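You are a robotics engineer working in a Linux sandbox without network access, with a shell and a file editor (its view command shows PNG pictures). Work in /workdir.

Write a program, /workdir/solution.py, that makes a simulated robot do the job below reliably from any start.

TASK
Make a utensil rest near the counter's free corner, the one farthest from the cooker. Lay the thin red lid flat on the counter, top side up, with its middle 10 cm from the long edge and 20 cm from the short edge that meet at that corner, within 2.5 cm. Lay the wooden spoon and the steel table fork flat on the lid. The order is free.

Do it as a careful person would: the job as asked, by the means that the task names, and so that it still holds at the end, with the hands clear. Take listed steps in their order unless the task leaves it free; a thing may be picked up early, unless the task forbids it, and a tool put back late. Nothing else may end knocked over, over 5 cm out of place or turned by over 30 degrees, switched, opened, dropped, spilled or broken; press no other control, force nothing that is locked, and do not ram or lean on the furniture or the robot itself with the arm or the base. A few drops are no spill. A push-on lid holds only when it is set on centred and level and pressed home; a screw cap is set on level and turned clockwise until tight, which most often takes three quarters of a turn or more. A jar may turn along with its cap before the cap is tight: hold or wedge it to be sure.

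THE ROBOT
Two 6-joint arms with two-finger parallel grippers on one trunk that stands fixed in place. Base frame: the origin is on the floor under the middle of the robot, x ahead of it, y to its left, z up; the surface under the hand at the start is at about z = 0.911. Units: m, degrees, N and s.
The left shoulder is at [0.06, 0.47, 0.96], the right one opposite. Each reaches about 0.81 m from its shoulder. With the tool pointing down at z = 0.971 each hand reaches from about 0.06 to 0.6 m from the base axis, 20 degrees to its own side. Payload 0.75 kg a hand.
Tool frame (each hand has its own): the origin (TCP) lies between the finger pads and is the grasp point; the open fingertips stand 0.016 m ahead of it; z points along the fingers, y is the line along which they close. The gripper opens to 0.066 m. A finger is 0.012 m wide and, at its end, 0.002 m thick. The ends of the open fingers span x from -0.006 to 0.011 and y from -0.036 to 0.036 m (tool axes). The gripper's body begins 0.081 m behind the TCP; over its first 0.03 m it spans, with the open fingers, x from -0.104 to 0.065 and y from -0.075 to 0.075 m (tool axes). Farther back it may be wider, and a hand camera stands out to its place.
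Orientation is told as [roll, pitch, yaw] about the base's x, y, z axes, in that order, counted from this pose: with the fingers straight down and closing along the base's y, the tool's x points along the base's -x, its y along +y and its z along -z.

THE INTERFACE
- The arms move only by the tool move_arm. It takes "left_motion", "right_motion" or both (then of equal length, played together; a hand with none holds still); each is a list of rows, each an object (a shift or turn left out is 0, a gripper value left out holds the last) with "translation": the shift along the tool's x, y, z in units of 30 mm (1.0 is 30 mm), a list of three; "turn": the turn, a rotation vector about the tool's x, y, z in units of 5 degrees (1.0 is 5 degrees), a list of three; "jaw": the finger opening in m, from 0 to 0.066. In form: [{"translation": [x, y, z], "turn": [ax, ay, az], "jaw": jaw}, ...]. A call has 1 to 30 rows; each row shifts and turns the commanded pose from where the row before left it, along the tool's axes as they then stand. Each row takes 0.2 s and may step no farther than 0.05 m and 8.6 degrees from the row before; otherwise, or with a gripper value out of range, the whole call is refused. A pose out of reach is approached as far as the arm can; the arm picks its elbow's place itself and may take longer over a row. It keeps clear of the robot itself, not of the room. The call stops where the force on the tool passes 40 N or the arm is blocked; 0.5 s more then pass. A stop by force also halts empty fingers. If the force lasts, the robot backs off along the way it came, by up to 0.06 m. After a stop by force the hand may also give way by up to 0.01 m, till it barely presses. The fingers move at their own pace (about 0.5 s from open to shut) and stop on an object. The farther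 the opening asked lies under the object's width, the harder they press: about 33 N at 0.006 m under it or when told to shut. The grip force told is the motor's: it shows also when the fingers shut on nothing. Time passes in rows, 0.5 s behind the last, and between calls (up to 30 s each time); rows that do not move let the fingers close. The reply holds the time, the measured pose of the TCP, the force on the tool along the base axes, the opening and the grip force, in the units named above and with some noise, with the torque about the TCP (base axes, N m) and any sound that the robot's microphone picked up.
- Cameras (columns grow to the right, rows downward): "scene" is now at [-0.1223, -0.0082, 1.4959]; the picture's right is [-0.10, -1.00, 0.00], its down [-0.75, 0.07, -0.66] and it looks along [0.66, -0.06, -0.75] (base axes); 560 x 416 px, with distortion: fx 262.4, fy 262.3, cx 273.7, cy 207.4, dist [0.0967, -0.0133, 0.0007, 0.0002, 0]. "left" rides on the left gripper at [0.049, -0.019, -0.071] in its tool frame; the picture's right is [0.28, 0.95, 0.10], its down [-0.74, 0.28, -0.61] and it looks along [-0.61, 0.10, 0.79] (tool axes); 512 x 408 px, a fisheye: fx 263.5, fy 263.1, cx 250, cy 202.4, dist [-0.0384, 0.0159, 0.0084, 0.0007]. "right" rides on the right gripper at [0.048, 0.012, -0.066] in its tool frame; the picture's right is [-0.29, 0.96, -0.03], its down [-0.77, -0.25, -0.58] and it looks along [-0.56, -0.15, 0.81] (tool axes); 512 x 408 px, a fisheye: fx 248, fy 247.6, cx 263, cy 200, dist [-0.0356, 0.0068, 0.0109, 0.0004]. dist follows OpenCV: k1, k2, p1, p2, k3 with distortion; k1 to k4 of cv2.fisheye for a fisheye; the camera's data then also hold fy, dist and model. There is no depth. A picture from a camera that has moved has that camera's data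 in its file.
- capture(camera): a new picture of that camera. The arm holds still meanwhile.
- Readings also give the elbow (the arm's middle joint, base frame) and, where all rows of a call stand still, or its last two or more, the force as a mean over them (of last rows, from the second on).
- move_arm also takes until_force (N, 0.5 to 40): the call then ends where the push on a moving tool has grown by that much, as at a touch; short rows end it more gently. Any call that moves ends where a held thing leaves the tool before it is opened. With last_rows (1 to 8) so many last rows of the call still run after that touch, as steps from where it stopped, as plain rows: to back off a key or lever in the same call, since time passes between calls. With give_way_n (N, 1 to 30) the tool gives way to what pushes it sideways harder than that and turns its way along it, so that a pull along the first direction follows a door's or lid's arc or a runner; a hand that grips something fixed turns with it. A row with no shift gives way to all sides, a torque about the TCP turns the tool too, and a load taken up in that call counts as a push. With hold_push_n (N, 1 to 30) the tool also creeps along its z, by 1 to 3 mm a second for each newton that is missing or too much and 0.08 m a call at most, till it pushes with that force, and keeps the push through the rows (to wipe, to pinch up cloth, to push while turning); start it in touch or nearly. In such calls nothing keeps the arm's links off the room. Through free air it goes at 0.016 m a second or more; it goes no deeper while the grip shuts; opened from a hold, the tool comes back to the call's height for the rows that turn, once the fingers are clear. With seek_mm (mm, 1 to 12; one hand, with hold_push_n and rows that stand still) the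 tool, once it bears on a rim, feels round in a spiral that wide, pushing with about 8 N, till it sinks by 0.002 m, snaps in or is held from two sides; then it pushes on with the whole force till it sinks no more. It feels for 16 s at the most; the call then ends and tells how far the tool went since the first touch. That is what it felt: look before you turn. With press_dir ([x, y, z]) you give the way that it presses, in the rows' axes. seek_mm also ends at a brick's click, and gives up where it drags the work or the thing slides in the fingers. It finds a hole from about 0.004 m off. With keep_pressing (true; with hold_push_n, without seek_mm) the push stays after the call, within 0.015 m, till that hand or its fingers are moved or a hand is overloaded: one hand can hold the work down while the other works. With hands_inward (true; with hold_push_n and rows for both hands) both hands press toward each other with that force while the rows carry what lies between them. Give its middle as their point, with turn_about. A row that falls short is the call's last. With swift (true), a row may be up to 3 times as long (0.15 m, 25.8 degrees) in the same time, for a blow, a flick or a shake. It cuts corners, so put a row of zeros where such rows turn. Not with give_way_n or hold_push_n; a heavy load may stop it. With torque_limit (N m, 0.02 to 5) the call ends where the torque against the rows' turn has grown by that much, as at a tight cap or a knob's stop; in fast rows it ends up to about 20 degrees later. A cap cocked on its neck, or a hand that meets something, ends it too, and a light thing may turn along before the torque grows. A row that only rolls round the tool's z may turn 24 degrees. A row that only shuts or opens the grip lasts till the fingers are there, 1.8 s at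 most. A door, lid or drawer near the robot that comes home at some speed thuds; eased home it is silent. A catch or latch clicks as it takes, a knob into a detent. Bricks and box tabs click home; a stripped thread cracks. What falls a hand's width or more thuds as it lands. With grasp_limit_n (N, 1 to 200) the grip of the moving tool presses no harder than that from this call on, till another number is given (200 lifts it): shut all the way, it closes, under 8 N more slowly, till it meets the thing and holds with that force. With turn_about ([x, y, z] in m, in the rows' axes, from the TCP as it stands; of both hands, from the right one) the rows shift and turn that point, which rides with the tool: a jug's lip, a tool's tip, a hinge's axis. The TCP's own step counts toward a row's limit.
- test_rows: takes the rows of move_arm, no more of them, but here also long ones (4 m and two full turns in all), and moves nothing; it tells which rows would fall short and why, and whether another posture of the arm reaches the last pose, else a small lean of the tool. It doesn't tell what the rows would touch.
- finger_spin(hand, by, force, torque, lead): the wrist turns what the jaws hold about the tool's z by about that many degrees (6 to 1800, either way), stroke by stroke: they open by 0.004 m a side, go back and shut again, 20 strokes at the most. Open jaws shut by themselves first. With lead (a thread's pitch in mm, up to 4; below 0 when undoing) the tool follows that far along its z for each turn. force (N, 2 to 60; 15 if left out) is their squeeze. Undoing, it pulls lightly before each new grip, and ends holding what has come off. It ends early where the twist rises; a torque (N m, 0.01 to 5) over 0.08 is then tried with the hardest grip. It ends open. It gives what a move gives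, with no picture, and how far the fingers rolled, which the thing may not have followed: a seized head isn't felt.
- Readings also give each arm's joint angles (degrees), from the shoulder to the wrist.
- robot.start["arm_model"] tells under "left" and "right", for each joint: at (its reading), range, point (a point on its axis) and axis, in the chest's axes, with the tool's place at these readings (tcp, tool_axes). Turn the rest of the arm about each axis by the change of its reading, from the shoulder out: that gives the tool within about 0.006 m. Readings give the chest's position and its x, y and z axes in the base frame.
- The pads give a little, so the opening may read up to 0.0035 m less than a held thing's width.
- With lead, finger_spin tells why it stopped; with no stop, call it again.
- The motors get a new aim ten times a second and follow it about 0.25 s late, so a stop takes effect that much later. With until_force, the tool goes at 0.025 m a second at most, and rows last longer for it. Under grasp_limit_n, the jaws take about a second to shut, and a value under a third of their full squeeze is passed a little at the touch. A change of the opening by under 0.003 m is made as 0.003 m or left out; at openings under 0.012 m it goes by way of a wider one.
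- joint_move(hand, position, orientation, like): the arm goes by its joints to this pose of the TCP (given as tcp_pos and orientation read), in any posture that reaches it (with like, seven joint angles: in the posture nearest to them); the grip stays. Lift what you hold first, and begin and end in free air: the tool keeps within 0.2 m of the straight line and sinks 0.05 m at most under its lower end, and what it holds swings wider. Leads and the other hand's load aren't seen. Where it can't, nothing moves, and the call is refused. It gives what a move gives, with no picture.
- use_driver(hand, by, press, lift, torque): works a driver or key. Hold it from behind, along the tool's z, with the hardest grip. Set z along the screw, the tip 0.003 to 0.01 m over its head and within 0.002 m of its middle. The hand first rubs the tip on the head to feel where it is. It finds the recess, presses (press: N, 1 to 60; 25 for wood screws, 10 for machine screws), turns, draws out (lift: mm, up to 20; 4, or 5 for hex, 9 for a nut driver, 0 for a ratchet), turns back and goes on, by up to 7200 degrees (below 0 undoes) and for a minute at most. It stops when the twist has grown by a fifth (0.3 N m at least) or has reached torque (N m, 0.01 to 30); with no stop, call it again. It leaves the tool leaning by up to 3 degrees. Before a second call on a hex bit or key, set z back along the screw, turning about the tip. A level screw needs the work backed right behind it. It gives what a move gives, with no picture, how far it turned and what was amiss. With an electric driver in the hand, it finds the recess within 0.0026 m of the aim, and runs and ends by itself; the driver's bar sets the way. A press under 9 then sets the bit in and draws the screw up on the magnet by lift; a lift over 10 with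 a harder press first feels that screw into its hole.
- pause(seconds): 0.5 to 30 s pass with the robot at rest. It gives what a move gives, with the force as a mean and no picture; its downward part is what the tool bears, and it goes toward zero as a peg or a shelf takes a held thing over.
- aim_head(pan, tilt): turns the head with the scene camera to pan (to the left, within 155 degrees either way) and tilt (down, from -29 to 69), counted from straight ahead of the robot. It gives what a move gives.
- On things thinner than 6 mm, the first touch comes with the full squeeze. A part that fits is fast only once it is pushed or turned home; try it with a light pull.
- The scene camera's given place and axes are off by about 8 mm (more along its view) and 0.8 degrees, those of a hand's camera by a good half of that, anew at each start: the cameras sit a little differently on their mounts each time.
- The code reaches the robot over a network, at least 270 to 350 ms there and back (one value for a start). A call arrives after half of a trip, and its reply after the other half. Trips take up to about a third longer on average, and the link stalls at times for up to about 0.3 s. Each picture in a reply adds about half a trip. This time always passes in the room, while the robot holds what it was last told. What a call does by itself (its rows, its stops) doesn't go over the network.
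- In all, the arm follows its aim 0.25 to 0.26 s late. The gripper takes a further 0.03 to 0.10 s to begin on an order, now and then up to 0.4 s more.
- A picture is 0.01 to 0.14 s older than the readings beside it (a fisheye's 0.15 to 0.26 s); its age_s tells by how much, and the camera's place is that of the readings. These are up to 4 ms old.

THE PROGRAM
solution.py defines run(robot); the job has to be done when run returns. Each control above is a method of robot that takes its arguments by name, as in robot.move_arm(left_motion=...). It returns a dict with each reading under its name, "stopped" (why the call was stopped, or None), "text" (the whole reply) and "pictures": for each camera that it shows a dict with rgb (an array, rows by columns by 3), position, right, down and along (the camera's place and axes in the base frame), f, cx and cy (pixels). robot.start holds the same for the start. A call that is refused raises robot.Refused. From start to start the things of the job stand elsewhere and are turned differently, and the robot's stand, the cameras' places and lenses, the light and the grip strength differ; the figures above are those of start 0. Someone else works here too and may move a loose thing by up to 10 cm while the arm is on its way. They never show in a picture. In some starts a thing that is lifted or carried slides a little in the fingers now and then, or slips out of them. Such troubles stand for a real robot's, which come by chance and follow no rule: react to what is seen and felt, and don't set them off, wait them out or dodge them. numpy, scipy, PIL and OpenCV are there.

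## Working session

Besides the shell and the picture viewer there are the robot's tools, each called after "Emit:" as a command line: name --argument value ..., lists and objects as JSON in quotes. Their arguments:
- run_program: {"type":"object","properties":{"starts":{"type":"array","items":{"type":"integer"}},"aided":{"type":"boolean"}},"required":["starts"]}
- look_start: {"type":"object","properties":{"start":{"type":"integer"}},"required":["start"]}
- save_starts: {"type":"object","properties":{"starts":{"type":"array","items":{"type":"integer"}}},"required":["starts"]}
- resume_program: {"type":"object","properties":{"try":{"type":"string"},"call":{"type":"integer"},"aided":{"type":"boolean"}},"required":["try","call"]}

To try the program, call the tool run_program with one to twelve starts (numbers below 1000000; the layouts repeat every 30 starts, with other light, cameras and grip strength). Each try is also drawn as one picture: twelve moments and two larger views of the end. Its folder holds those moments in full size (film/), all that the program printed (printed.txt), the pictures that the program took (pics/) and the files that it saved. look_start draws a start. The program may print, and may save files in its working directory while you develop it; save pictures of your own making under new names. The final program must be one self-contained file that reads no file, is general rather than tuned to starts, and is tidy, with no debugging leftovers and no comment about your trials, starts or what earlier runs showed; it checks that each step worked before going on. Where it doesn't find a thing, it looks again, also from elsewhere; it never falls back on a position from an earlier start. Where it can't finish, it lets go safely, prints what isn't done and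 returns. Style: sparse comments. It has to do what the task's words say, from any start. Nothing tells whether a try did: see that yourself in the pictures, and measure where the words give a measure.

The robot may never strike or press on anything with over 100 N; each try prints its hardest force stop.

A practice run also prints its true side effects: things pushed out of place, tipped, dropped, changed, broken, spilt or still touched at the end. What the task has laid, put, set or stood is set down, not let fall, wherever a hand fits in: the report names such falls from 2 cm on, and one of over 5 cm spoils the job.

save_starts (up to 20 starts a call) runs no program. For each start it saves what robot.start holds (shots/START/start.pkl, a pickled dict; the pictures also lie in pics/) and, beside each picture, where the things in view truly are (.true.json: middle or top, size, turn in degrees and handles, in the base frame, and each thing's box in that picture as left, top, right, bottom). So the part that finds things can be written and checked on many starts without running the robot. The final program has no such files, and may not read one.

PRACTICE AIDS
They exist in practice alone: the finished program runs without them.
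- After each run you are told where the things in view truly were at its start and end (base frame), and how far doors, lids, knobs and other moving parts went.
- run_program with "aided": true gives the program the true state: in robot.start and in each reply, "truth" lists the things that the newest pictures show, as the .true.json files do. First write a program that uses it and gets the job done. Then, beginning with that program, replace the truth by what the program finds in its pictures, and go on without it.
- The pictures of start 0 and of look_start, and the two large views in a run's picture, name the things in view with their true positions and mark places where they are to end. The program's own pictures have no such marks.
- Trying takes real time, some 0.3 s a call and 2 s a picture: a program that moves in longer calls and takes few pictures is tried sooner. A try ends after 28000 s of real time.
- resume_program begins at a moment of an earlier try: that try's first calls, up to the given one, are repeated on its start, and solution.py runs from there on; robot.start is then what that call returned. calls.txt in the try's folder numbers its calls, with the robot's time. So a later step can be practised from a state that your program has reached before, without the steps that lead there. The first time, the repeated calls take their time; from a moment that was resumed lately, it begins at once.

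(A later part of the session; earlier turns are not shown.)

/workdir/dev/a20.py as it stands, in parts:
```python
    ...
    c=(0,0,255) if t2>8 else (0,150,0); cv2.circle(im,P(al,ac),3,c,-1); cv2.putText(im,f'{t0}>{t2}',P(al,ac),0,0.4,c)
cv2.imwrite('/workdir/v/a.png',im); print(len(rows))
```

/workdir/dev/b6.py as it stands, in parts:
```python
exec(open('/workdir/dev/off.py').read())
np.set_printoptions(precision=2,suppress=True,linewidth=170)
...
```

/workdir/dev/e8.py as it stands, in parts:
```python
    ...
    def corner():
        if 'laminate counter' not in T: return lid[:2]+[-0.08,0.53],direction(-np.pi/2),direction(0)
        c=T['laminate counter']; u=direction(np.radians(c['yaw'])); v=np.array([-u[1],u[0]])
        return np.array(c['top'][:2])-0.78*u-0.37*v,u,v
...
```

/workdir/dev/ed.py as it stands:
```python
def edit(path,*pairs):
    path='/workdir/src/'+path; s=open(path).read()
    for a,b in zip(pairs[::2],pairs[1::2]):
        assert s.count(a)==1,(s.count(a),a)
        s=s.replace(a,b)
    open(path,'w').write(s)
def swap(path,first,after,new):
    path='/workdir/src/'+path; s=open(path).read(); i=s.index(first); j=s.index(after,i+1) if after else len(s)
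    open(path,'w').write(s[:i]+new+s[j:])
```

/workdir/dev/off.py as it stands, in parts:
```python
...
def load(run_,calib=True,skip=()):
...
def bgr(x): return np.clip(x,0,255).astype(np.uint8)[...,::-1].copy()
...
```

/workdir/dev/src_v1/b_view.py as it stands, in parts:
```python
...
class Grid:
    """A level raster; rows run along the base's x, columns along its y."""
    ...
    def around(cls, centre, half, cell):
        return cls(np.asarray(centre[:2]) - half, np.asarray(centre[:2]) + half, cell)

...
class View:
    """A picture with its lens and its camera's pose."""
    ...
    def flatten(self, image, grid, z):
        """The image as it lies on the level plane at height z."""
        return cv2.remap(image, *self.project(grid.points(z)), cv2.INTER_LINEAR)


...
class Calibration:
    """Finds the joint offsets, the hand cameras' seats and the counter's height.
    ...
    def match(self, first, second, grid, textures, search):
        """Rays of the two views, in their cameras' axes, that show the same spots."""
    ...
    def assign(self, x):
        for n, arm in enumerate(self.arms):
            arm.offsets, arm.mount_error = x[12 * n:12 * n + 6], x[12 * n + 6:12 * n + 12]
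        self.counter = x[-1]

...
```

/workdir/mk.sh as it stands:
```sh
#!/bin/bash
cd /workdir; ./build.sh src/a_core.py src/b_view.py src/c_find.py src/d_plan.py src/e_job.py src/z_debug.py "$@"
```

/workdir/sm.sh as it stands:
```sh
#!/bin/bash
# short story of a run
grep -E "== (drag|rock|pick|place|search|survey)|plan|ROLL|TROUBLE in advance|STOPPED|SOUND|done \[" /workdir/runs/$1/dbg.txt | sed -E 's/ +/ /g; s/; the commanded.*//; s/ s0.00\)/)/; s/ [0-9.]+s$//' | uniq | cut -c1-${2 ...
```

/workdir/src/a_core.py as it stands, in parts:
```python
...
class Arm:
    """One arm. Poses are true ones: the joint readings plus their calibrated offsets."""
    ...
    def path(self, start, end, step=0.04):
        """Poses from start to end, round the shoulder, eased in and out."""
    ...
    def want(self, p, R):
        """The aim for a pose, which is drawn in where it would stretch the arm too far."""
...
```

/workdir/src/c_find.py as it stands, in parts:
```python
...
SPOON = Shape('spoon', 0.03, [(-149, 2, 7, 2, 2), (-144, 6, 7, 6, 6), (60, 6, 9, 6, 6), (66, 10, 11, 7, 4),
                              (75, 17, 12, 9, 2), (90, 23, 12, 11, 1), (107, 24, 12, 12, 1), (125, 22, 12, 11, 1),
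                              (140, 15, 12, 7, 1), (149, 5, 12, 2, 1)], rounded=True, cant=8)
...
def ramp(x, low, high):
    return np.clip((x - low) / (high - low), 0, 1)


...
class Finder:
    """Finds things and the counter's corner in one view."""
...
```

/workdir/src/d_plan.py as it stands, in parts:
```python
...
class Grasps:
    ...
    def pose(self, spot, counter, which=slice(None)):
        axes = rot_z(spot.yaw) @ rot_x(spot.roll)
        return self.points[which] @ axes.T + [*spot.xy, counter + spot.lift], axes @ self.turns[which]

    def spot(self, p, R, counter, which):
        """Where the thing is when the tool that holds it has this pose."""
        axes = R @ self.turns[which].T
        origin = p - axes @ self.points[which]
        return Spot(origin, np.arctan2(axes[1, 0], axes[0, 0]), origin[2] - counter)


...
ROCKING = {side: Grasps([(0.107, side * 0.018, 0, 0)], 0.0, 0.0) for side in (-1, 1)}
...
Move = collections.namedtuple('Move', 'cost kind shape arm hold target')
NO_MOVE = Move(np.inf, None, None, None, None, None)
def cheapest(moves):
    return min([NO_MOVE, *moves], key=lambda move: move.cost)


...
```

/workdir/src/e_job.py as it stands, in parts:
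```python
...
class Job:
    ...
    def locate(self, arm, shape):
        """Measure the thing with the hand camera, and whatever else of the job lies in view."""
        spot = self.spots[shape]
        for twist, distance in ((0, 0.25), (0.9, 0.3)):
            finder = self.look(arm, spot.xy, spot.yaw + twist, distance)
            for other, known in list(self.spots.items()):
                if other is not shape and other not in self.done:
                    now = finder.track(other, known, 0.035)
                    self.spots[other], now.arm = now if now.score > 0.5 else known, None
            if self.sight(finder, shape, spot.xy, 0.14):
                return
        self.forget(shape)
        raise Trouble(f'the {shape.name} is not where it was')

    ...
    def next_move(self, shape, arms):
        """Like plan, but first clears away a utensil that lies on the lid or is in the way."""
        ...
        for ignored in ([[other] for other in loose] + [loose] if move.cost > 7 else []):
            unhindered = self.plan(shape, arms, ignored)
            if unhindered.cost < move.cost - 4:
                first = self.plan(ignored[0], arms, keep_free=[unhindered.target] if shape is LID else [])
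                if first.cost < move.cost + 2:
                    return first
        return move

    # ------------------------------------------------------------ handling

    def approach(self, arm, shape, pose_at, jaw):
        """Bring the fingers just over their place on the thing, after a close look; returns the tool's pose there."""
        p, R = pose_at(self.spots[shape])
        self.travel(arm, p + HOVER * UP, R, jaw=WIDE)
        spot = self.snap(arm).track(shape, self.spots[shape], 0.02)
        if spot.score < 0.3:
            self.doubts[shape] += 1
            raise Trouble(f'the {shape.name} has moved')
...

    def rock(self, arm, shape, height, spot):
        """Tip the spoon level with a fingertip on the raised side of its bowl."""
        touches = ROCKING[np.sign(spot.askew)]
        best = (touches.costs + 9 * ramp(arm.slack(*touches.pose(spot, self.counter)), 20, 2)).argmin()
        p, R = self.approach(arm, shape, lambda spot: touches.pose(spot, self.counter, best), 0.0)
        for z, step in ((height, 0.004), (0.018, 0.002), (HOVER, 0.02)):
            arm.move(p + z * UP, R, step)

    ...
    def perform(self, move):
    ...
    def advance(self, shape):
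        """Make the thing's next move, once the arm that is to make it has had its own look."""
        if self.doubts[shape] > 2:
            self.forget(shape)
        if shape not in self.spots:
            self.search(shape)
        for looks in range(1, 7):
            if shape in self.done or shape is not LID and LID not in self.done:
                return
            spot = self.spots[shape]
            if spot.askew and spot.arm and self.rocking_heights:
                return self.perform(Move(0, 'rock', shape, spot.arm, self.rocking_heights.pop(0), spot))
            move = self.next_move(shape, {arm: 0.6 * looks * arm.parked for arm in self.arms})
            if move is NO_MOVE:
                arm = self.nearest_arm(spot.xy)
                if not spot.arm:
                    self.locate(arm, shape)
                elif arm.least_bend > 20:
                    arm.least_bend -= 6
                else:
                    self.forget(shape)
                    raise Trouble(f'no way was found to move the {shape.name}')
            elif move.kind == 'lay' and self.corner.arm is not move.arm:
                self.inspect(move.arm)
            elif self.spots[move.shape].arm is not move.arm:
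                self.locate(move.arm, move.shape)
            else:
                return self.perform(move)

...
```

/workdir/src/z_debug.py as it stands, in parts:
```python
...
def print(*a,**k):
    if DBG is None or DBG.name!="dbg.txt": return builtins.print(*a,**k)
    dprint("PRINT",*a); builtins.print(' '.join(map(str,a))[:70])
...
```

```bash
cd /workdir && cat > dev/meas.py <<'E'
import sys,numpy as np
# start lidx lidy lidyaw cx cy cyaw sx sy fx fy
for l in sys.stdin:
    if not l.strip(): continue
    n,lx,ly,la,cx,cy,ca,sx,sy,fx,fy=map(float,l.replace(',',' ').split())
    def ax(a): a=np.radians(a); return np.array([[np.cos(a),np.sin(a)],[-np.sin(a),np.cos(a)]])
    d=ax(ca)@[lx-cx,ly-cy]+[0.8,0.39]
    print(int(n),'lid at',np.round(d,3),'off %.0f mm'%(1000*np.linalg.norm(d-[0.2,0.1])),'spoon',np.round(1000*ax(la)@[sx-lx,sy-ly]),'fork',np.round(1000*ax(la)@[fx-lx,fy-ly]))
E
python3 dev/meas.py <<'E'
1000 0.347 0.032 -83 0.717 -0.528 -83 0.363 0.071 0.328 0.045
1001 0.391 0.034 -83 0.736 -0.528 -84 0.407 0.078 0.376 0.015
1002 0.411 0.193 -93 0.663 -0.423 -94 0.434 0.225 0.392 0.173
1003 0.405 0.218 -91 0.678 -0.385 -91 0.421 0.255 0.386 0.203
1004 0.414 0.479 -96 0.647 -0.14 -95 0.431 0.444 0.39 0.46
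1005 0.415 0.216 88 0.701 -0.381 -90 0.435 0.179 0.397 0.243
1006 0.378 0.17 -93 0.637 -0.439 -92 0.395 0.135 0.362 0.195
1007 0.399 0.292 -94 0.66 -0.321 -93 0.42 0.329 0.378 0.267
1008 0.404 0.205 -85 0.755 -0.355 -84 0.419 0.238 0.385 0.181
1009 0.351 -0.328 -87 0.662 -0.921 -88 0.376 -0.37 0.332 -0.302
E
python3 - <<'E'
exec(open('/workdir/dev/ed.py').read())
edit('e_job.py','''    # ------------------------------------------------------------ handling
''','''    def levelling(self, spot, arms):
        """The move that tips the spoon level where it lies askew."""
        moves = []
        if spot.askew and self.rocking_heights:
            touches = ROCKING[np.sign(spot.askew)]
            for arm, cost in arms.items():
                slack = arm.slack(*touches.pose(spot, self.counter))
                costs = np.where(slack > 3, cost + touches.costs + 9 * ramp(slack, 20, 2), np.inf)
                moves.append(Move(costs.min(), 'rock', SPOON, arm, costs.argmin(), spot))
        return cheapest(moves)

    # ------------------------------------------------------------ handling
''',
'''    def rock(self, arm, shape, height, spot):
        """Tip the spoon level with a fingertip on the raised side of its bowl."""
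        touches = ROCKING[np.sign(spot.askew)]
        best = (touches.costs + 9 * ramp(arm.slack(*touches.pose(spot, self.counter)), 20, 2)).argmin()
        p, R = self.approach(arm, shape, lambda spot: touches.pose(spot, self.counter, best), 0.0)
''','''    def rock(self, arm, shape, touch, spot):
        """Tip the spoon level with a fingertip on the raised side of its bowl."""
        touches, height = ROCKING[np.sign(spot.askew)], self.rocking_heights.pop(0)
        p, R = self.approach(arm, shape, lambda spot: touches.pose(spot, self.counter, touch), 0.0)
''',
'''            spot = self.spots[shape]
            if spot.askew and spot.arm and self.rocking_heights:
                return self.perform(Move(0, 'rock', shape, spot.arm, self.rocking_heights.pop(0), spot))
            move = self.next_move(shape, {arm: 0.6 * looks * arm.parked for arm in self.arms})
''','''            spot, arms = self.spots[shape], {arm: 0.6 * looks * arm.parked for arm in self.arms}
            move = self.levelling(spot, arms)
            if move is NO_MOVE:
                move = self.next_move(shape, arms)
''',
"elif move.kind == 'lay' and self.corner.arm is not move.arm:","elif move.kind in ('lay', 'rock') and self.corner.arm is not move.arm:")
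E
./mk.sh; for r in 1001 1002 1005 1007 1009; do echo "--- $r"; ./sm.sh 031_start$r | grep -v "plan\|search\|survey"; done
```

```text
1000 lid at [0.199 0.091] off 9 mm spoon [-37.  21.] fork [-15. -17.]
1001 lid at [0.205 0.106] off 8 mm spoon [-42.  21.] fork [ 17. -17.]
1002 lid at [0.203 0.096] off 5 mm spoon [-33.  21.] fork [ 21. -18.]
1003 lid at [0.202 0.107] off 7 mm spoon [-37.  15.] fork [ 15. -19.]
1004 lid at [0.204 0.104] off 5 mm spoon [33. 21.] fork [ 21. -22.]
1005 lid at [0.203 0.104] off 5 mm spoon [-36. -21.] fork [26. 19.]
1006 lid at [0.2  0.11] off 10 mm spoon [34. 19.] fork [-24. -17.]
1007 lid at [0.201 0.097] off 3 mm spoon [-38.  18.] fork [ 26. -19.]
1008 lid at [0.206 0.099] off 6 mm spoon [-32.  18.] fork [ 22. -21.]
1009 lid at [0.197 0.1  ] off 3 mm spoon [43. 23.] fork [-27. -18.]
1552 solution.py
--- 1001
 done [] lid at [0.5675 0.1079]
[30] == pick right lid 
[38] == place right lid 
 done ['lid'] lid at [0.2047 0.1069]
 done ['lid'] lid at [0.2023 0.1089]
[53] == pick left fork 
[63] == place left fork 
 done ['fork', 'lid'] lid at [0.203 0.1093] fork [-13. 18.] -0°
 done ['fork', 'lid'] lid at [0.204 0.1059] fork [-12. 17.] -1°
[79] == pick right spoon 
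[86] == place right spoon 
 [96] ROLL -16.4 
 done ['fork', 'lid'] lid at [0.2046 0.107 ] fork [-12. 16.] -1° spoon [ 37. -23.] 180°
[96] == rock right spoon 
 [107] ROLL -16.4 
 done ['fork', 'lid'] lid at [0.2042 0.1064] fork [-13. 17.] -1° spoon [ 37. -23.] 180°
[107] == rock right spoon 
 [118] ROLL -1.7 
 done ['fork', 'lid', 'spoon'] lid at [0.2036 0.1069] fork [-12. 16.] -1° spoon [ 40. -21.] 180°
--- 1002
 done [] lid at [0.4873 0.0707]
[47] == pick left lid 
[55] == place left lid 
 done ['lid'] lid at [0.2002 0.1001]
[64] == pick left fork 
[72] == place left fork 
 done ['fork', 'lid'] lid at [0.1996 0.0999] fork [-22. 18.] 1°
[82] == pick left spoon 
 TROUBLE in advance the spoon has moved
 done ['fork', 'lid'] lid at [0.2006 0.1003] fork [-22. 19.] 0°
[90] == pick left spoon 
[97] == place left spoon 
 [107] ROLL -1.9 
 done ['fork', 'lid', 'spoon'] lid at [0.1981 0.1003] fork [-22. 19.] 0° spoon [ 33. -21.] 180°
--- 1005
[28] == pick right spoon 
 TROUBLE in advance the spoon has moved
[34] == pick right spoon 
[42] == place right spoon 
[49] == pick right lid 
[56] == place right lid 
 done [] lid at [0.4588 0.1053]
[69] == pick left lid 
[78] == place left lid 
 done ['lid'] lid at [0.2011 0.1005]
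[87] == pick left fork 
[95] == place left fork 
 done ['fork', 'lid'] lid at [0.2014 0.1005] fork [23. 20.] -180°
[108] == pick right spoon 
[115] == place right spoon 
[125] == pick left spoon 
[132] == place left spoon 
 [142] ROLL 3.5 
 done ['fork', 'lid', 'spoon'] lid at [0.2015 0.1003] fork [22. 20.] -180° spoon [-34. -19.] -0°
--- 1007
 done [] lid at [0.4939 0.0872]
[21] == pick left lid 
[29] == place left lid 
 done ['lid'] lid at [0.1997 0.0987]
[38] == drag left fork 
[47] == pick left fork 
[56] == place left fork 
 done ['fork', 'lid'] lid at [0.1997 0.0986] fork [-23. 19.] 0°
[66] == pick left spoon 
[73] == place left spoon 
[74] STOPPED stopped in row 4 (left hand): the held thing left the tool
 TROUBLE in advance the left arm stopped: stopped in row 4 (left hand): the held thing left the tool
 done ['fork', 'lid'] lid at [0.1982 0.0989] fork [-23. 20.] -1°
[81] == pick left spoon 
[88] == place left spoon 
 [98] ROLL -19.0 
 done ['fork', 'lid'] lid at [0.1989 0.0986] fork [-23. 19.] 0° spoon [ 36. -20.] -180°
[98] == rock left spoon 
 [108] ROLL -2.7 
 done ['fork', 'lid', 'spoon'] lid at [0.2004 0.0988] fork [-22. 20.] -0° spoon [ 38. -18.] -180°
--- 1009
 done [] lid at [0.579 0.1169]
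[21] == pick right lid 
[28] == place right lid 
[29] STOPPED stopped in row 1 (right hand): the held thing left the tool
 TROUBLE in advance the right arm stopped: stopped in row 1 (right hand): the held thing left the tool
 done [] lid at [0.5758 0.1066]
[36] == pick right lid 
[43] == place right lid 
 done ['lid'] lid at [0.198 0.0993]
[52] == pick right fork 
[59] == place right fork 
 done ['fork', 'lid'] lid at [0.1961 0.0983] fork [25. 19.] -180°
[69] == pick right spoon 
[76] == place right spoon 
 [87] ROLL -12.7 
 done ['fork', 'lid'] lid at [0.196 0.0994] fork [20. 19.] -180° spoon [-43. -18.] 0°
[87] == rock right spoon 
 [97] ROLL 1.3 
 done ['fork', 'lid', 'spoon'] lid at [0.195 0.0984] fork [24. 19.] -180° spoon [-43. -19.] 0°
```

Emit:
run_program --starts '[1010,1011,1012,1013,1014,1015,1016,1017,1018,1019]'

```text
start 1010: the program ran to its end; ended at 564 s after 247 calls; force stops 0; side effects: none; picture: runs/032_start1010/film.png
truly, at the start (base frame, m): lid middle [0.357, -0.144, 0.934], turned -90.0 degrees; laminate counter top [0.648, -0.307, 0.915], turned -90.0 degrees; wooden spoon middle [0.469, -0.019, 0.923], turned 180.0 degrees; fork middle [0.63, 0.125, 0.926], turned 28.0 degrees
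truly, at the end (base frame, m): lid middle [0.359, 0.069, 0.934], turned -89.0 degrees; laminate counter top [0.648, -0.307, 0.915], turned -90.0 degrees; wooden spoon middle [0.438, -0.191, 0.923], turned 121.0 degrees; fork middle [0.63, 0.125, 0.926], turned 28.0 degrees
truly, parts that move: pepper mill head turns from 0 (shut) to 360 (open) degrees: 0 at the start, 0 to 0 on the way, 0 at the end
the counter's corner is not clear to see
the counter's corner is not clear to see
the counter's corner is not clear to see
the counter's corner is not clear to see
the counter's corner is not clear to see
the counter's corner is not clear to see
the counter's corner is not clear to see
the counter's corner is not clear to see
the counter's corner is not clear to see
Not in place: lid, fork, spoon
calls 248 t 564

start 1011: the program ran to its end; ended at 267 s after 107 calls; force stops 0; side effects: none; picture: runs/032_start1011/film.png
truly, at the start (base frame, m): lid middle [0.4, -0.263, 0.934], turned -37.0 degrees; laminate counter top [0.629, -0.58, 0.916], turned -91.0 degrees; wooden spoon middle [0.679, 0.038, 0.924], turned 100.0 degrees; fork middle [0.496, -0.037, 0.927], turned -64.0 degrees; salt shaker middle [0.546, -0.641, 0.96], turned -71.0 degrees; pepper mill head middle [0.64, -0.606, 1.059], turned to 0.0 degrees (shut 0.0, open 360.0); pepper mill middle [0.64, -0.606, 0.976], turned -71.0 degrees
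truly, at the end (base frame, m): lid middle [0.349, 0.027, 0.934], turned -90.0 degrees; laminate counter top [0.629, -0.58, 0.916], turned -91.0 degrees; wooden spoon middle [0.369, -0.008, 0.95], turned 89.0 degrees; fork middle [0.33, 0.058, 0.951], turned -91.0 degrees
truly, parts that move: pepper mill head turns from 0 (shut) to 360 (open) degrees: 0 at the start, 0 to 0 on the way, 0 at the end
The spoon and the fork lie on the lid near the corner.
calls 108 t 267

start 1012: the program ran to its end; ended at 229 s after 95 calls; force stops 0; side effects: none; picture: runs/032_start1012/film.png
truly, at the start (base frame, m): lid middle [0.382, -0.119, 0.932], turned -97.0 degrees; laminate counter top [0.681, -0.283, 0.914], turned -91.0 degrees; wooden spoon middle [0.571, 0.138, 0.921], turned -156.0 degrees; fork middle [0.649, 0.31, 0.925], turned -117.0 degrees
truly, at the end (base frame, m): lid middle [0.393, 0.321, 0.932], turned -91.0 degrees; laminate counter top [0.681, -0.283, 0.914], turned -91.0 degrees; wooden spoon middle [0.417, 0.284, 0.947], turned 89.0 degrees; fork middle [0.377, 0.342, 0.949], turned -92.0 degrees
truly, parts that move: pepper mill head turns from 0 (shut) to 360 (open) degrees: 0 at the start, 0 to 0 on the way, 0 at the end
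The spoon and the fork lie on the lid near the corner.
calls 96 t 229

start 1013: the program ran to its end; ended at 194 s after 84 calls; force stops 0; side effects: none; picture: runs/032_start1013/film.png
truly, at the start (base frame, m): lid middle [0.403, -0.142, 0.937], turned -95.0 degrees; wooden spoon middle [0.472, 0.058, 0.926], turned 151.0 degrees; fork middle [0.548, 0.169, 0.929], turned -23.0 degrees
truly, at the end (base frame, m): lid middle [0.403, 0.273, 0.937], turned -89.0 degrees; laminate counter top [0.689, -0.322, 0.918], turned -90.0 degrees; wooden spoon middle [0.427, 0.236, 0.952], turned 91.0 degrees; fork middle [0.384, 0.296, 0.953], turned -89.0 degrees
truly, parts that move: pepper mill head turns from 0 (shut) to 360 (open) degrees: 0 at the start, 0 to 0 on the way, 0 at the end
The spoon and the fork lie on the lid near the corner.
calls 85 t 194

start 1014: the program ran to its end; ended at 212 s after 88 calls; force stops 0; side effects: none; picture: runs/032_start1014/film.png
truly, at the start (base frame, m): lid middle [0.41, 0.187, 0.936], turned -100.0 degrees; laminate counter top [0.684, 0.049, 0.917], turned -95.0 degrees; wooden spoon middle [0.453, 0.341, 0.925], turned 161.0 degrees; fork middle [0.69, 0.542, 0.928], turned -23.0 degrees; sponge middle [0.576, -0.624, 0.934]; pepper mill head middle [0.573, -0.172, 1.06], turned to 0.0 degrees (shut 0.0, open 360.0); pepper mill middle [0.573, -0.172, 0.977], turned -123.0 degrees
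truly, at the end (base frame, m): lid middle [0.444, 0.673, 0.936], turned -96.0 degrees; laminate counter top [0.684, 0.049, 0.917], turned -95.0 degrees; wooden spoon middle [0.458, 0.637, 0.951], turned 86.0 degrees; fork middle [0.423, 0.7, 0.952], turned -95.0 degrees
truly, parts that move: pepper mill head turns from 0 (shut) to 360 (open) degrees: 0 at the start, 0 to 0 on the way, 0 at the end; citrus press lever turns from 143 (shut) to 0 (open) degrees: -0 at the start, -0 to -0 on the way, -0 at the end
The spoon and the fork lie on the lid near the corner.
calls 89 t 212

start 1015: the program ran to its end; ended at 261 s after 108 calls; force stops 0; side effects: none; picture: runs/032_start1015/film.png
truly, at the start (base frame, m): lid middle [0.404, 0.057, 0.934], turned -100.0 degrees; laminate counter top [0.668, -0.224, 0.916], turned -95.0 degrees; wooden spoon middle [0.579, 0.199, 0.923], turned -106.0 degrees; fork middle [0.729, 0.442, 0.926], turned -43.0 degrees; salt shaker middle [0.557, -0.388, 0.96], turned -135.0 degrees; pepper mill head middle [0.588, -0.295, 1.059], turned to 0.0 degrees (shut 0.0, open 360.0); pepper mill middle [0.588, -0.295, 0.975], turned -116.0 degrees
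truly, at the end (base frame, m): lid middle [0.428, 0.4, 0.934], turned -97.0 degrees; laminate counter top [0.668, -0.224, 0.916], turned -95.0 degrees; wooden spoon middle [0.445, 0.354, 0.949], turned 84.0 degrees; fork middle [0.418, 0.431, 0.95], turned -97.0 degrees
truly, parts that move: pepper mill head turns from 0 (shut) to 360 (open) degrees: 0 at the start, 0 to 0 on the way, 0 at the end
The spoon and the fork lie on the lid near the corner.
calls 109 t 261

start 1016: the program ran to its end; ended at 608 s after 205 calls; force stops 0; side effects: none; picture: runs/032_start1016/film.png
truly, at the start (base frame, m): lid middle [0.363, -0.016, 0.922], turned -92.0 degrees; laminate counter top [0.643, -0.178, 0.903], turned -96.0 degrees; wooden spoon middle [0.597, 0.185, 0.911], turned 20.0 degrees; fork middle [0.57, 0.379, 0.914], turned 75.0 degrees; salt shaker middle [0.5, -0.38, 0.947], turned -115.0 degrees; pepper mill head middle [0.531, -0.286, 1.046], turned to 0.0 degrees (shut 0.0, open 360.0); pepper mill middle [0.531, -0.286, 0.963], turned -124.0 degrees; peeled avocado half middle [0.663, -0.606, 0.923]; peeled avocado half middle [0.704, -0.543, 0.923]; peeled avocado half middle [0.711, -0.582, 0.943]; potato masher middle [0.586, -0.178, 0.933], turned 123.0 degrees; avocado chunk middle [0.705, -0.625, 0.93]; tomato piece middle [0.725, -0.625, 0.947]; tomato piece middle [0.718, -0.649, 0.947]; tomato piece middle [0.734, -0.612, 0.948]; clear food tub middle [0.731, -0.609, 0.939], turned -96.0 degrees
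truly, at the end (base frame, m): lid middle [0.411, 0.448, 0.922], turned -96.0 degrees; laminate counter top [0.643, -0.178, 0.903], turned -96.0 degrees; wooden spoon middle [0.597, 0.185, 0.911], turned 20.0 degrees; fork middle [0.391, 0.431, 0.938], turned 84.0 degrees
truly, parts that move: pepper mill head turns from 0 (shut) to 360 (open) degrees: 0 at the start, 0 to 0 on the way, 0 at the end; citrus press lever turns from 143 (shut) to 0 (open) degrees: -0 at the start, -0 to -0 on the way, -0 at the end
the fork has moved
the left arm stopped: stopped in row 5 (left hand): the held thing lef
the spoon is not where it was
the spoon is not where it was
the spoon is not where it was
the spoon is not where it was
the spoon is not where it was
the spoon is not where it was
the spoon is not where it was
the spoon is not where it was
the spoon is not where it was
the spoon is not where it was
the spoon is not where it was
the spoon is not where it was
Not in place: spoon
calls 206 t 608

start 1017: the program ran to its end; ended at 245 s after 94 calls; force stops 0; side effects: none; picture: runs/032_start1017/film.png
truly, at the start (base frame, m): lid middle [0.331, -0.036, 0.93], turned -109.0 degrees; laminate counter top [0.627, -0.365, 0.912], turned -96.0 degrees; wooden spoon middle [0.484, 0.091, 0.92], turned -14.0 degrees; fork middle [0.688, 0.318, 0.922], turned 70.0 degrees; pepper mill head middle [0.499, -0.388, 1.055], turned to 0.0 degrees (shut 0.0, open 360.0); pepper mill middle [0.499, -0.388, 0.971], turned -119.0 degrees; potato masher middle [0.629, -0.186, 0.942], turned 113.0 degrees
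truly, at the end (base frame, m): lid middle [0.395, 0.262, 0.93], turned -95.0 degrees; laminate counter top [0.627, -0.365, 0.912], turned -96.0 degrees; wooden spoon middle [0.413, 0.3, 0.945], turned -96.0 degrees; fork middle [0.374, 0.245, 0.946], turned 84.0 degrees
truly, parts that move: pepper mill head turns from 0 (shut) to 360 (open) degrees: 0 at the start, 0 to 0 on the way, 0 at the end
The spoon and the fork lie on the lid near the corner.
calls 95 t 245

start 1018: the program ran to its end; ended at 344 s after 132 calls; force stops 0; side effects: none; picture: runs/032_start1018/film.png
truly, at the start (base frame, m): lid middle [0.46, -0.203, 0.924], turned -95.0 degrees; laminate counter top [0.755, -0.356, 0.905], turned -89.0 degrees; wooden spoon middle [0.692, 0.117, 0.913], turned -41.0 degrees; fork middle [0.568, 0.012, 0.916], turned -160.0 degrees
truly, at the end (base frame, m): lid middle [0.45, 0.232, 0.924], turned -90.0 degrees; laminate counter top [0.755, -0.356, 0.905], turned -89.0 degrees; wooden spoon middle [0.471, 0.269, 0.939], turned -90.0 degrees; fork middle [0.43, 0.249, 0.94], turned -87.0 degrees
truly, parts that move: pepper mill head turns from 0 (shut) to 360 (open) degrees: 0 at the start, 0 to 0 on the way, 0 at the end
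the fork has moved
The spoon and the fork lie on the lid near the corner.
calls 133 t 344

start 1019: the program ran to its end; ended at 238 s after 94 calls; force stops 0; side effects: none; picture: runs/032_start1019/film.png
truly, at the start (base frame, m): lid middle [0.364, -0.049, 0.934], turned -86.0 degrees; laminate counter top [0.656, -0.218, 0.915], turned -90.0 degrees; wooden spoon middle [0.406, 0.168, 0.923], turned -35.0 degrees; fork middle [0.655, 0.382, 0.925], turned 68.0 degrees; pepper mill head middle [0.532, -0.363, 1.058], turned to 0.0 degrees (shut 0.0, open 360.0); pepper mill middle [0.532, -0.363, 0.975], turned -95.0 degrees; salt shaker middle [0.567, -0.475, 0.959], turned -48.0 degrees
truly, at the end (base frame, m): lid middle [0.372, 0.385, 0.934], turned -91.0 degrees; laminate counter top [0.656, -0.218, 0.915], turned -90.0 degrees; wooden spoon middle [0.393, 0.426, 0.949], turned -91.0 degrees; fork middle [0.353, 0.365, 0.95], turned 89.0 degrees
truly, parts that move: pepper mill head turns from 0 (shut) to 360 (open) degrees: 0 at the start, 0 to 0 on the way, 0 at the end
The spoon and the fork lie on the lid near the corner.
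calls 95 t 238
```

```bash
cd /workdir && grep -E "corner|==|cal " runs/032_start1010/dbg.txt | sed -E 's/ +/ /g' | cut -c1-220 | head -70; echo; echo ------; ./sm.sh 032_start1016 | head -40; grep -E "find spoon" runs/032_start1016/dbg.txt | sed -E 's/ +/ /g' | head -20
```

```text
[0] == search lid
[0] == survey
 corner (0.236,0.494,-89° l0.0 s0.66)
[8] == search spoon
[8] == search fork
[9] == calibrate left 
 cal left [-0. 0.2 -0.3 -0.1 -1.4 0.8] [ 5.8 -2.6 -1. ] [ 0.1 -0.3 0. ] z 0.9128 pairs 3 n 236 med 0.3 in 1.0
[17] == advance lid
[17] == inspect left
 corner (0.262,0.490,-91° l0.0 s0.29)
 corner (0.260,0.489,-91° l0.0 s0.33)
[21] == locate left lid
[23] == pick left lid 
 cal left [-0. -0.1 0.7 -0.4 -1.9 1. ] [ 6. -2.7 -2.5] [ 0. -0.3 0. ] z 0.9124 pairs 12 n 684 med 0.36 in 0.99
[32] == place left lid 
[35] == let_go left
[37] == inspect left
 corner (0.260,0.378,-91° l0.0 s0.45)
[39] == advance lid
[39] == locate left lid
[41] == pick left lid 
 cal left [-0. -0.1 0.5 -0.4 -1.7 1. ] [ 6. -2.7 -2.7] [ 0. -0.3 0. ] z 0.9134 pairs 18 n 992 med 0.35 in 0.99
[48] == place left lid 
[51] == let_go left
[53] == inspect left
 corner (0.259,0.264,-90° l0.0 s0.39)
[55] == advance lid
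[55] == locate right spoon
[58] == calibrate right 
 cal left [-0.7 0. 0.4 -0.4 -1.6 1. ] [ 6.2 -2.8 -3.1] [-0. -0.3 0. ] cal right [-2. -1.8 2.8 4.2 -0.3 2.1] [ 2.2 1.5 -4.6] [0.1 0.1 0.1] z 0.9136 pairs 30 n 1422 med 0.4 in 0.98
[67] == pick right spoon 
 cal left [-0.7 0. 0.3 -0.3 -1.5 1. ] [ 6.2 -2.8 -3.4] [-0. -0.3 0. ] cal right [-1.9 -1.8 2.8 4.1 -0.5 2.2] [ 2.1 1.5 -5.6] [0.1 0.2 0.1] z 0.9141 pairs 35 n 1692 med 0.44 in 0.98
[75] == place right spoon 
[78] == let_go right
[80] == advance lid
[80] == locate left lid
[85] == pick left lid 
 cal left [-0.7 0. 0.3 -0.3 -1.5 1. ] [ 6.2 -2.8 -3.5] [-0. -0.3 0. ] cal right [-1.9 -1.7 2.6 4.1 -0.3 2.2] [ 2.1 1.4 -5.4] [0.1 0.2 0.1] z 0.9142 pairs 38 n 1866 med 0.43 in 0.98
[92] == place left lid 
[95] == let_go left
[97] == inspect left
 corner (0.256,0.152,-91° l0.0 s0.24)
 corner (0.256,0.248,-91° l0.0 s0.16)
 TROUBLE in inspect the counter's corner is not clear to see
 TROUBLE in advance the counter's corner is not clear to see
PRINT the counter's corner is not clear to see
[101] == advance lid
[101] == locate left lid
[103] == pick left lid 
 cal left [-0.7 0.1 0.1 -0.3 -1.3 1. ] [ 6.3 -2.9 -3.4] [-0. -0.4 0. ] cal right [-1.9 -1.8 2.5 4.1 -0.2 2.2] [ 2.1 1.4 -5.4] [0.1 0.2 0.1] z 0.915 pairs 51 n 2546 med 0.42 in 0.99
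[110] == place left lid 
[113] == let_go left
[115] == inspect left
 corner (0.255,0.153,-91° l0.0 s0.22)
 corner (0.256,0.243,-91° l0.0 s0.15)
 TROUBLE in inspect the counter's corner is not clear to see
 TROUBLE in advance the counter's corner is not clear to see
PRINT the counter's corner is not clear to see
[119] == advance lid
[119] == locate left lid
[121] == pick left lid 
 cal left [-0.7 0.1 0.1 -0.3 -1.3 0.9] [ 6.3 -2.9 -3.4] [-0. -0.4 0. ] cal right [-1.9 -1.8 2.5 4.1 -0.2 2.2] [ 2. 1.4 -5.4] [0.1 0.2 0.1] z 0.915 pairs 65 n 3518 med 0.39 in 0.99
[128] == place left lid 
[131] == let_go left
[133] == inspect left
 corner (0.256,0.152,-91° l0.0 s0.25)
 corner (0.256,0.243,-91° l0.0 s0.15)
 TROUBLE in inspect the counter's corner is not clear to see
 TROUBLE in advance the counter's corner is not clear to see
PRINT the counter's corner is not clear to see

------
[0] == search lid
[0] == survey
[8] == search spoon
[8] == search fork
 plan lid [] 1 lay lid:l 1.0 [2 12°] -> (0.395,0.444,83° l0.0)
 done [] lid at [0.6731 0.0792]
 plan lid [] 1 lay lid:l 1.3 [2 12°] -> (0.421,0.453,84° l0.0)
[21] == pick left lid 
[29] == place left lid 
 done ['lid'] lid at [0.1996 0.0945]
 plan fork [] 1 lay fork:l 0.0 [-20 0°] -> (0.396,0.433,85° l0.025)
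[38] == pick left fork 
 TROUBLE in advance the fork has moved
 plan fork [] 1 lay fork:l 0.0 [-20 0°] -> (0.396,0.433,85° l0.025)
 done ['lid'] lid at [0.2001 0.0945]
 plan fork [] 1 lay fork:l 0.0 [-20 0°] -> (0.396,0.434,84° l0.025)
[46] == pick left fork 
[53] == place left fork 
[54] STOPPED stopped in row 5 (left hand): the held thing left the tool
 TROUBLE in advance the left arm stopped: stopped in row 5 (left hand): the held thing left the tool
 plan fork [] 1 lay fork:l 5.0 [-20 0°] -> (0.396,0.434,84° l0.025)
 done ['lid'] lid at [0.2006 0.0942]
 plan fork [] 1 lay fork:l 5.0 [-20 0°] -> (0.397,0.434,84° l0.025)
 plan fork [] 1 lay fork:l 0.0 [-20 0°] -> (0.397,0.434,84° l0.025)
[61] == pick left fork 
[68] == place left fork 
 done ['fork', 'lid'] lid at [0.2009 0.0939] fork [-26. 18.] 1°
 plan spoon [] 1 lay spoon:l 1.8 [-23 24°] -> (0.442,0.487,-96° l0.0275)
 TROUBLE in advance the spoon is not where it was
[81] == search spoon
[81] == survey
 plan spoon [] 1 lay spoon:l 2.5 [-4 30°] -> (0.442,0.487,-96° l0.0275)
 TROUBLE in advance the spoon is not where it was
[92] == search spoon
[92] == survey
 plan spoon [] 1 lay spoon:l 2.5 [-4 30°] -> (0.442,0.487,-96° l0.0275)
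 TROUBLE in advance the spoon is not where it was
[103] == search spoon
[103] == survey
 plan spoon [] 1 lay spoon:l 2.5 [-4 30°] -> (0.442,0.487,-96° l0.0275)
 [8] find spoon half (0.28, 0.46) (0.580,0.176,21° l0.0 s0.68) seen 1.00 size 1.03 next [0.32, 0.22] 
 [8] find spoon half (0.28, 0.46) (0.547,0.169,21° l0.0275 s0.69) seen 1.00 size 0.98 next [0.31, 0.3] 
 [78] find spoon half 0.14 (0.604,0.192,21° l0.0 s0.29) seen 1.00 size 1.03 next [0.21, 0.2] 
 [81] find spoon half 0.14 (0.601,0.192,21° l0.0 s0.29) seen 0.88 size 1.03 next [0.16, 0.14] 
 [86] find spoon half (0.28, 0.46) (0.590,0.179,20° l0.0 s0.69) seen 1.00 size 1.03 next [0.22, 0.2] 
 [86] find spoon half (0.28, 0.46) (0.557,0.172,21° l0.0275 s0.70) seen 1.00 size 0.98 next [0.19, 0.18] 
 [89] find spoon half 0.14 (0.602,0.191,21° l0.0 s0.35) seen 1.00 size 1.03 next [0.21, 0.2] 
 [92] find spoon half 0.14 (0.601,0.191,21° l0.0 s0.21) seen 0.92 size 1.03 next [0.16, 0.16] 
 [97] find spoon half (0.28, 0.46) (0.589,0.179,20° l0.0 s0.70) seen 1.00 size 1.03 next [0.21, 0.2] 
 [97] find spoon half (0.28, 0.46) (0.556,0.171,21° l0.0275 s0.70) seen 1.00 size 0.99 next [0.19, 0.18] 
 [100] find spoon half 0.14 (0.604,0.191,21° l0.0 s0.27) seen 1.00 size 1.03 next [0.21, 0.2] 
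 [103] find spoon half 0.14 (0.595,0.178,21° l0.0 s0.20) seen 0.95 size 1.01 next [0.16, 0.12] 
 [108] find spoon half (0.28, 0.46) (0.588,0.179,21° l0.0 s0.69) seen 1.00 size 1.03 next [0.2, 0.19] 
 [108] find spoon half (0.28, 0.46) (0.555,0.171,21° l0.0275 s0.70) seen 1.00 size 0.99 next [0.19, 0.18] 
 [111] find spoon half 0.14 (0.603,0.191,21° l0.0 s0.27) seen 1.00 size 1.03 next [0.21, 0.2] 
 [114] find spoon half 0.14 (0.601,0.191,21° l0.0 s0.28) seen 0.92 size 1.03 next [0.16, 0.15] 
 [119] find spoon half (0.28, 0.46) (0.588,0.179,21° l0.0 s0.70) seen 1.00 size 1.03 next [0.22, 0.2] 
 [119] find spoon half (0.28, 0.46) (0.555,0.171,21° l0.0275 s0.70) seen 1.00 size 0.99 next [0.19, 0.19] 
 [122] find spoon half 0.14 (0.734,0.045,-105° l0.0 s0.22) seen 0.20 size 0.99 next [0.17, 0.12] 
 [125] find spoon half 0.14 (0.600,0.191,21° l0.0 s0.30) seen 0.92 size 1.03 next [0.15, 0.11] 
```

```bash
cd /workdir && cat mont.py | head -20; cat > dev/u1.py <<'E'
exec(open('/workdir/dev/off.py').read())
ims=[]
for a in sys.argv[1:]:
    r,idx=a.split(':'); arms,cal,V=load(r,False)
    for v in V:
        if str(v.i) in idx.split(','):
            im=bgr(v.rgb); cv2.putText(im,f'{r[9:]}:{v.i}',(5,15),0,0.5,(0,255,0)); ims.append(cv2.resize(im,(512,408)))
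while len(ims)%3: ims.append(ims[0]*0)
cv2.imwrite('/workdir/v/a.png',np.vstack([np.hstack(ims[i:i+3]) for i in range(0,len(ims),3)]))
E
python3 dev/u1.py 032_start1010:8,19,39 032_start1016:86,78,81
```

```text
import sys,cv2,numpy as np,pickle
def montage(ims,cols,out,labels=None,scale=1):
    h=max(i.shape[0] for i in ims); w=max(i.shape[1] for i in ims)
    rows=(len(ims)+cols-1)//cols
    M=np.zeros((rows*h,cols*w,3),np.uint8)
    for k,i in enumerate(ims):
        i=i.copy()
        if labels: cv2.putText(i,str(labels[k]),(4,16),0,0.55,(0,255,255),2)
        M[k//cols*h:k//cols*h+i.shape[0],k%cols*w:k%cols*w+i.shape[1]]=i
    if scale!=1: M=cv2.resize(M,None,fx=scale,fy=scale,interpolation=cv2.INTER_AREA if scale<1 else cv2.INTER_CUBIC)
    cv2.imwrite(out,M)
if __name__=='__main__':
    cam=sys.argv[1]; S=[int(x) for x in sys.argv[3:]]
    ims=[pickle.load(open(f'shots/{s}/start.pkl','rb'))['pictures'][cam]['rgb'][...,::-1] for s in S]
    montage(ims,3,sys.argv[2],S)
```

View /workdir/v/a.png

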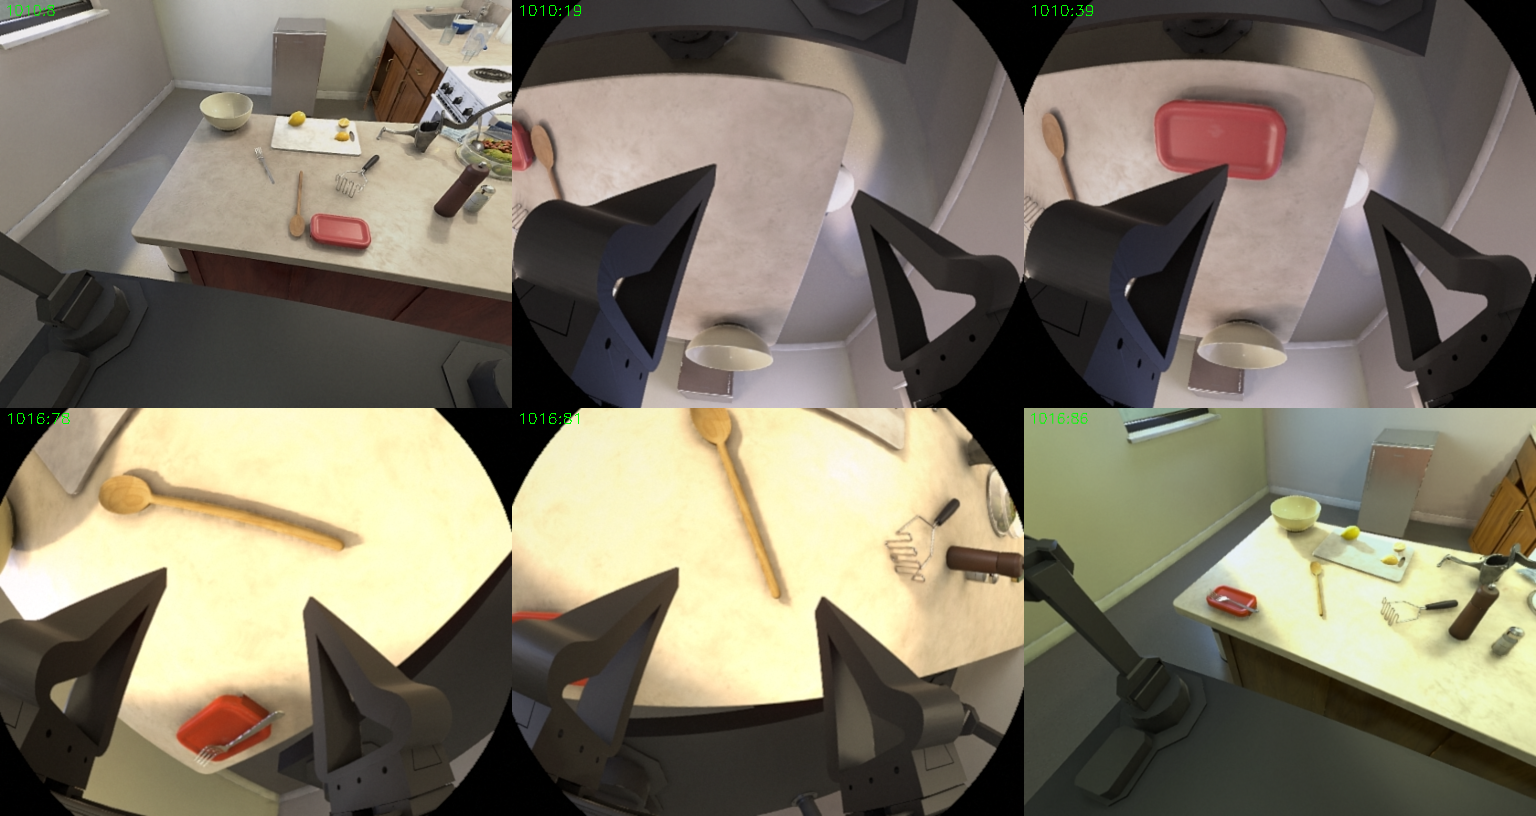

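```bash
cd /workdir && cat > dev/mkset.py <<'E'
# collect compact picture sets from all logs
exec(open('/workdir/dev/off.py').read())
import re
os.makedirs('/workdir/dev/set',exist_ok=True)
for d in sorted(glob.glob('/workdir/runs/0*')):
    r=os.path.basename(d)
    if int(r[:3])<17 or not os.path.exists(d+'/log.pkl') or not os.path.exists(d+'/dbg.txt') or os.path.exists(f'/workdir/dev/set/{r}.pkl'): continue
    L=pickle.load(open(d+'/log.pkl','rb'))
    if 'arm_model' not in L[0][2]: continue
    corners={}; n=0; lines=open(d+'/dbg.txt').read().split('\n')
    for l in lines:
        m=re.match(r'\s*\[(\d+)\]',l)
        if m: n=int(m.group(1))
        m=re.match(r'\s*corner \(([-\d.]+),([-\d.]+),([-\d]+)° l0.0 s([\d.]+)',l)
        if m:
            i=next(i for i in range(n+1,len(L)) if L[i][0]=='capture' and i not in corners); corners[i]=tuple(map(float,m.groups()))
    T={}; P=[]; last=L[0][2]
    for i,(nm,k,rep) in enumerate(L):
        T=dict(T)
        for t in rep.get('truth') or []: T[t['name']]=t
        if 'left_tcp_pos' in rep: last=rep
        if nm=='capture' and 'cal' in k:
            c=k['camera']
            P.append(dict(i=i,cam=c,pic=rep['pictures'][c],cal=k['finds'][-1][-1] if k.get('finds') else k['roll'][-1] if 'roll' in k else k['cal'],finds=k.get('finds',[]),roll=k.get('roll'),truth=T,corner=corners.get(i),gap=0 if c=='scene' else last[c+'_finger_gap']))
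    pickle.dump((L[0][2],P),open(f'/workdir/dev/set/{r}.pkl','wb'))
E
python3 dev/mkset.py; ls dev/set | wc -l; du -sh dev/set; cat >> dev/off.py <<'E'
def pictures(pattern='*',want=lambda p:True):
    for f in sorted(glob.glob(f'/workdir/dev/set/{pattern}.pkl')):
        st,P=pickle.load(open(f,'rb'))
        class R_: start=st
        arms=[Arm(R_,s) for s in('left','right')]; cal=Calibration(arms)
        for p in P:
            p['run']=os.path.basename(f)[:-4]; p['all']=P
            if not want(p): continue
            cal.assign(p['cal']); v=View(p['pic'],None if p['cam']=='scene' else arms[p['cam']=='right'])
            yield p,v,cal
E
cat > dev/u2.py <<'E'
exec(open('/workdir/dev/off.py').read())
for p,v,cal in pictures('032_start1016',lambda p:p['i'] in(78,86)):
    g=Grid.around([0.55,0.15],0.2,0.002); f=v.flatten(v.rgb,g,cal.counter).reshape(-1,3)
    print(p['i'],np.exp(Finder(v,cal.counter).bare)-8)
    for b in range(60,256,15):
        s=f[(f[:,2]>=b)&(f[:,2]<b+15)]
        if len(s): print(b,len(s),np.median(s,0),np.percentile(s[:,0],[10,90]))
# clipped share per run
R=collections.defaultdict(list)
for p,v,cal in pictures('*',lambda p:p['cam']!='scene'):
    R[p['run']].append((p['pic']['rgb'][::4,::4].max(2)>=250).mean())
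print(sorted([(round(max(x),2),round(np.median(x),2),r) for r,x in R.items()],reverse=True)[:25])
E
python3 dev/u2.py | sed 's/np.float64//g'
```

```text
80
1.9G	dev/set
78 [254.79742 254.31152 202.94748]
60 1020 [88.70068 76.22656 66.72119] [ 79.18173828 181.87597656]
75 837 [204.     154.3125  82.0625] [136.66875   221.6984375]
90 931 [160.59375 134.59375  96.52246] [141.5625     235.81933594]
105 681 [177.84375 151.35742 111.72656] [161.7265625 239.28125  ]
120 462 [194.77539 168.08057 126.53711] [177.64179688 227.30244141]
135 379 [220.25488 189.91797 143.06934] [200.51171875 233.64609375]
150 629 [239.84375 206.5625  158.20703] [222.56796875 248.953125  ]
165 1492 [254.39062 230.89648 174.92285] [251.3125 255.    ]
180 7958 [254.79688 249.07959 190.33008] [253.75390625 255.        ]
195 15764 [254.9414  254.23535 201.375  ] [254.09179688 255.        ]
210 1216 [255.      254.96094 211.75586] [254.25 255.  ]
86 [235.77167 243.59955 209.28448]
60 249 [183.26953 156.53125  71.03125] [160.20292969 194.94101563]
75 480 [176.30566 158.84619  83.81592] [130.55976563 202.83759766]
90 643 [185.6377  170.89258  97.55469] [141.18125  207.321875]
105 770 [188.87988 177.11914 113.26758] [159.47226563 213.26601562]
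120 855 [194.125    184.7627   126.646484] [168.66953125 216.625     ]
135 777 [204.86523 197.6582  142.65234] [184.35429687 223.73515625]
150 1031 [219.51562 215.6543  158.     ] [202.40136719 231.26953125]
165 1549 [233.20898 234.16602 173.71875] [225.640625 236.54375 ]
180 3350 [235.7583  242.5791  189.31055] [234.28125 237.53125]
195 16147 [235.50781 243.26367 205.21094] [234.234375   236.80078125]
210 13638 [235.60645 243.4375  214.57715] [234.28125    236.98242188]
225 491 [237.21875 245.16895 226.4375 ] [236. 238.]
[((0.56), (0.0), '022_start74'), ((0.52), (0.01), '029_start148'), ((0.51), (0.0), '021_start68'), ((0.5), (0.23), '021_start88'), ((0.5), (0.12), '017_start88'), ((0.48), (0.2), '023_start98'), ((0.48), (0.11), '030_start147'), ((0.44), (0.25), '032_start1016'), ((0.44), (0.18), '032_start1011'), ((0.37), (0.12), '027_start123'), ((0.37), (0.04), '028_start135'), ((0.37), (0.03), '029_start135'), ((0.37), (0.03), '024_start135'), ((0.36), (0.02), '027_start135'), ((0.32), (0.11), '026_start123'), ((0.32), (0.11), '025_start123'), ((0.32), (0.1), '028_start123'), ((0.31), (0.0), '029_start124'), ((0.24), (0.0), '017_start68'), ((0.19), (0.0), '031_start1008'), ((0.18), (0.02), '021_start81'), ((0.18), (0.0), '024_start128'), ((0.17), (0.06), '017_start61'), ((0.16), (0.05), '031_start1009'), ((0.16), (0.0), '027_start141')]
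```

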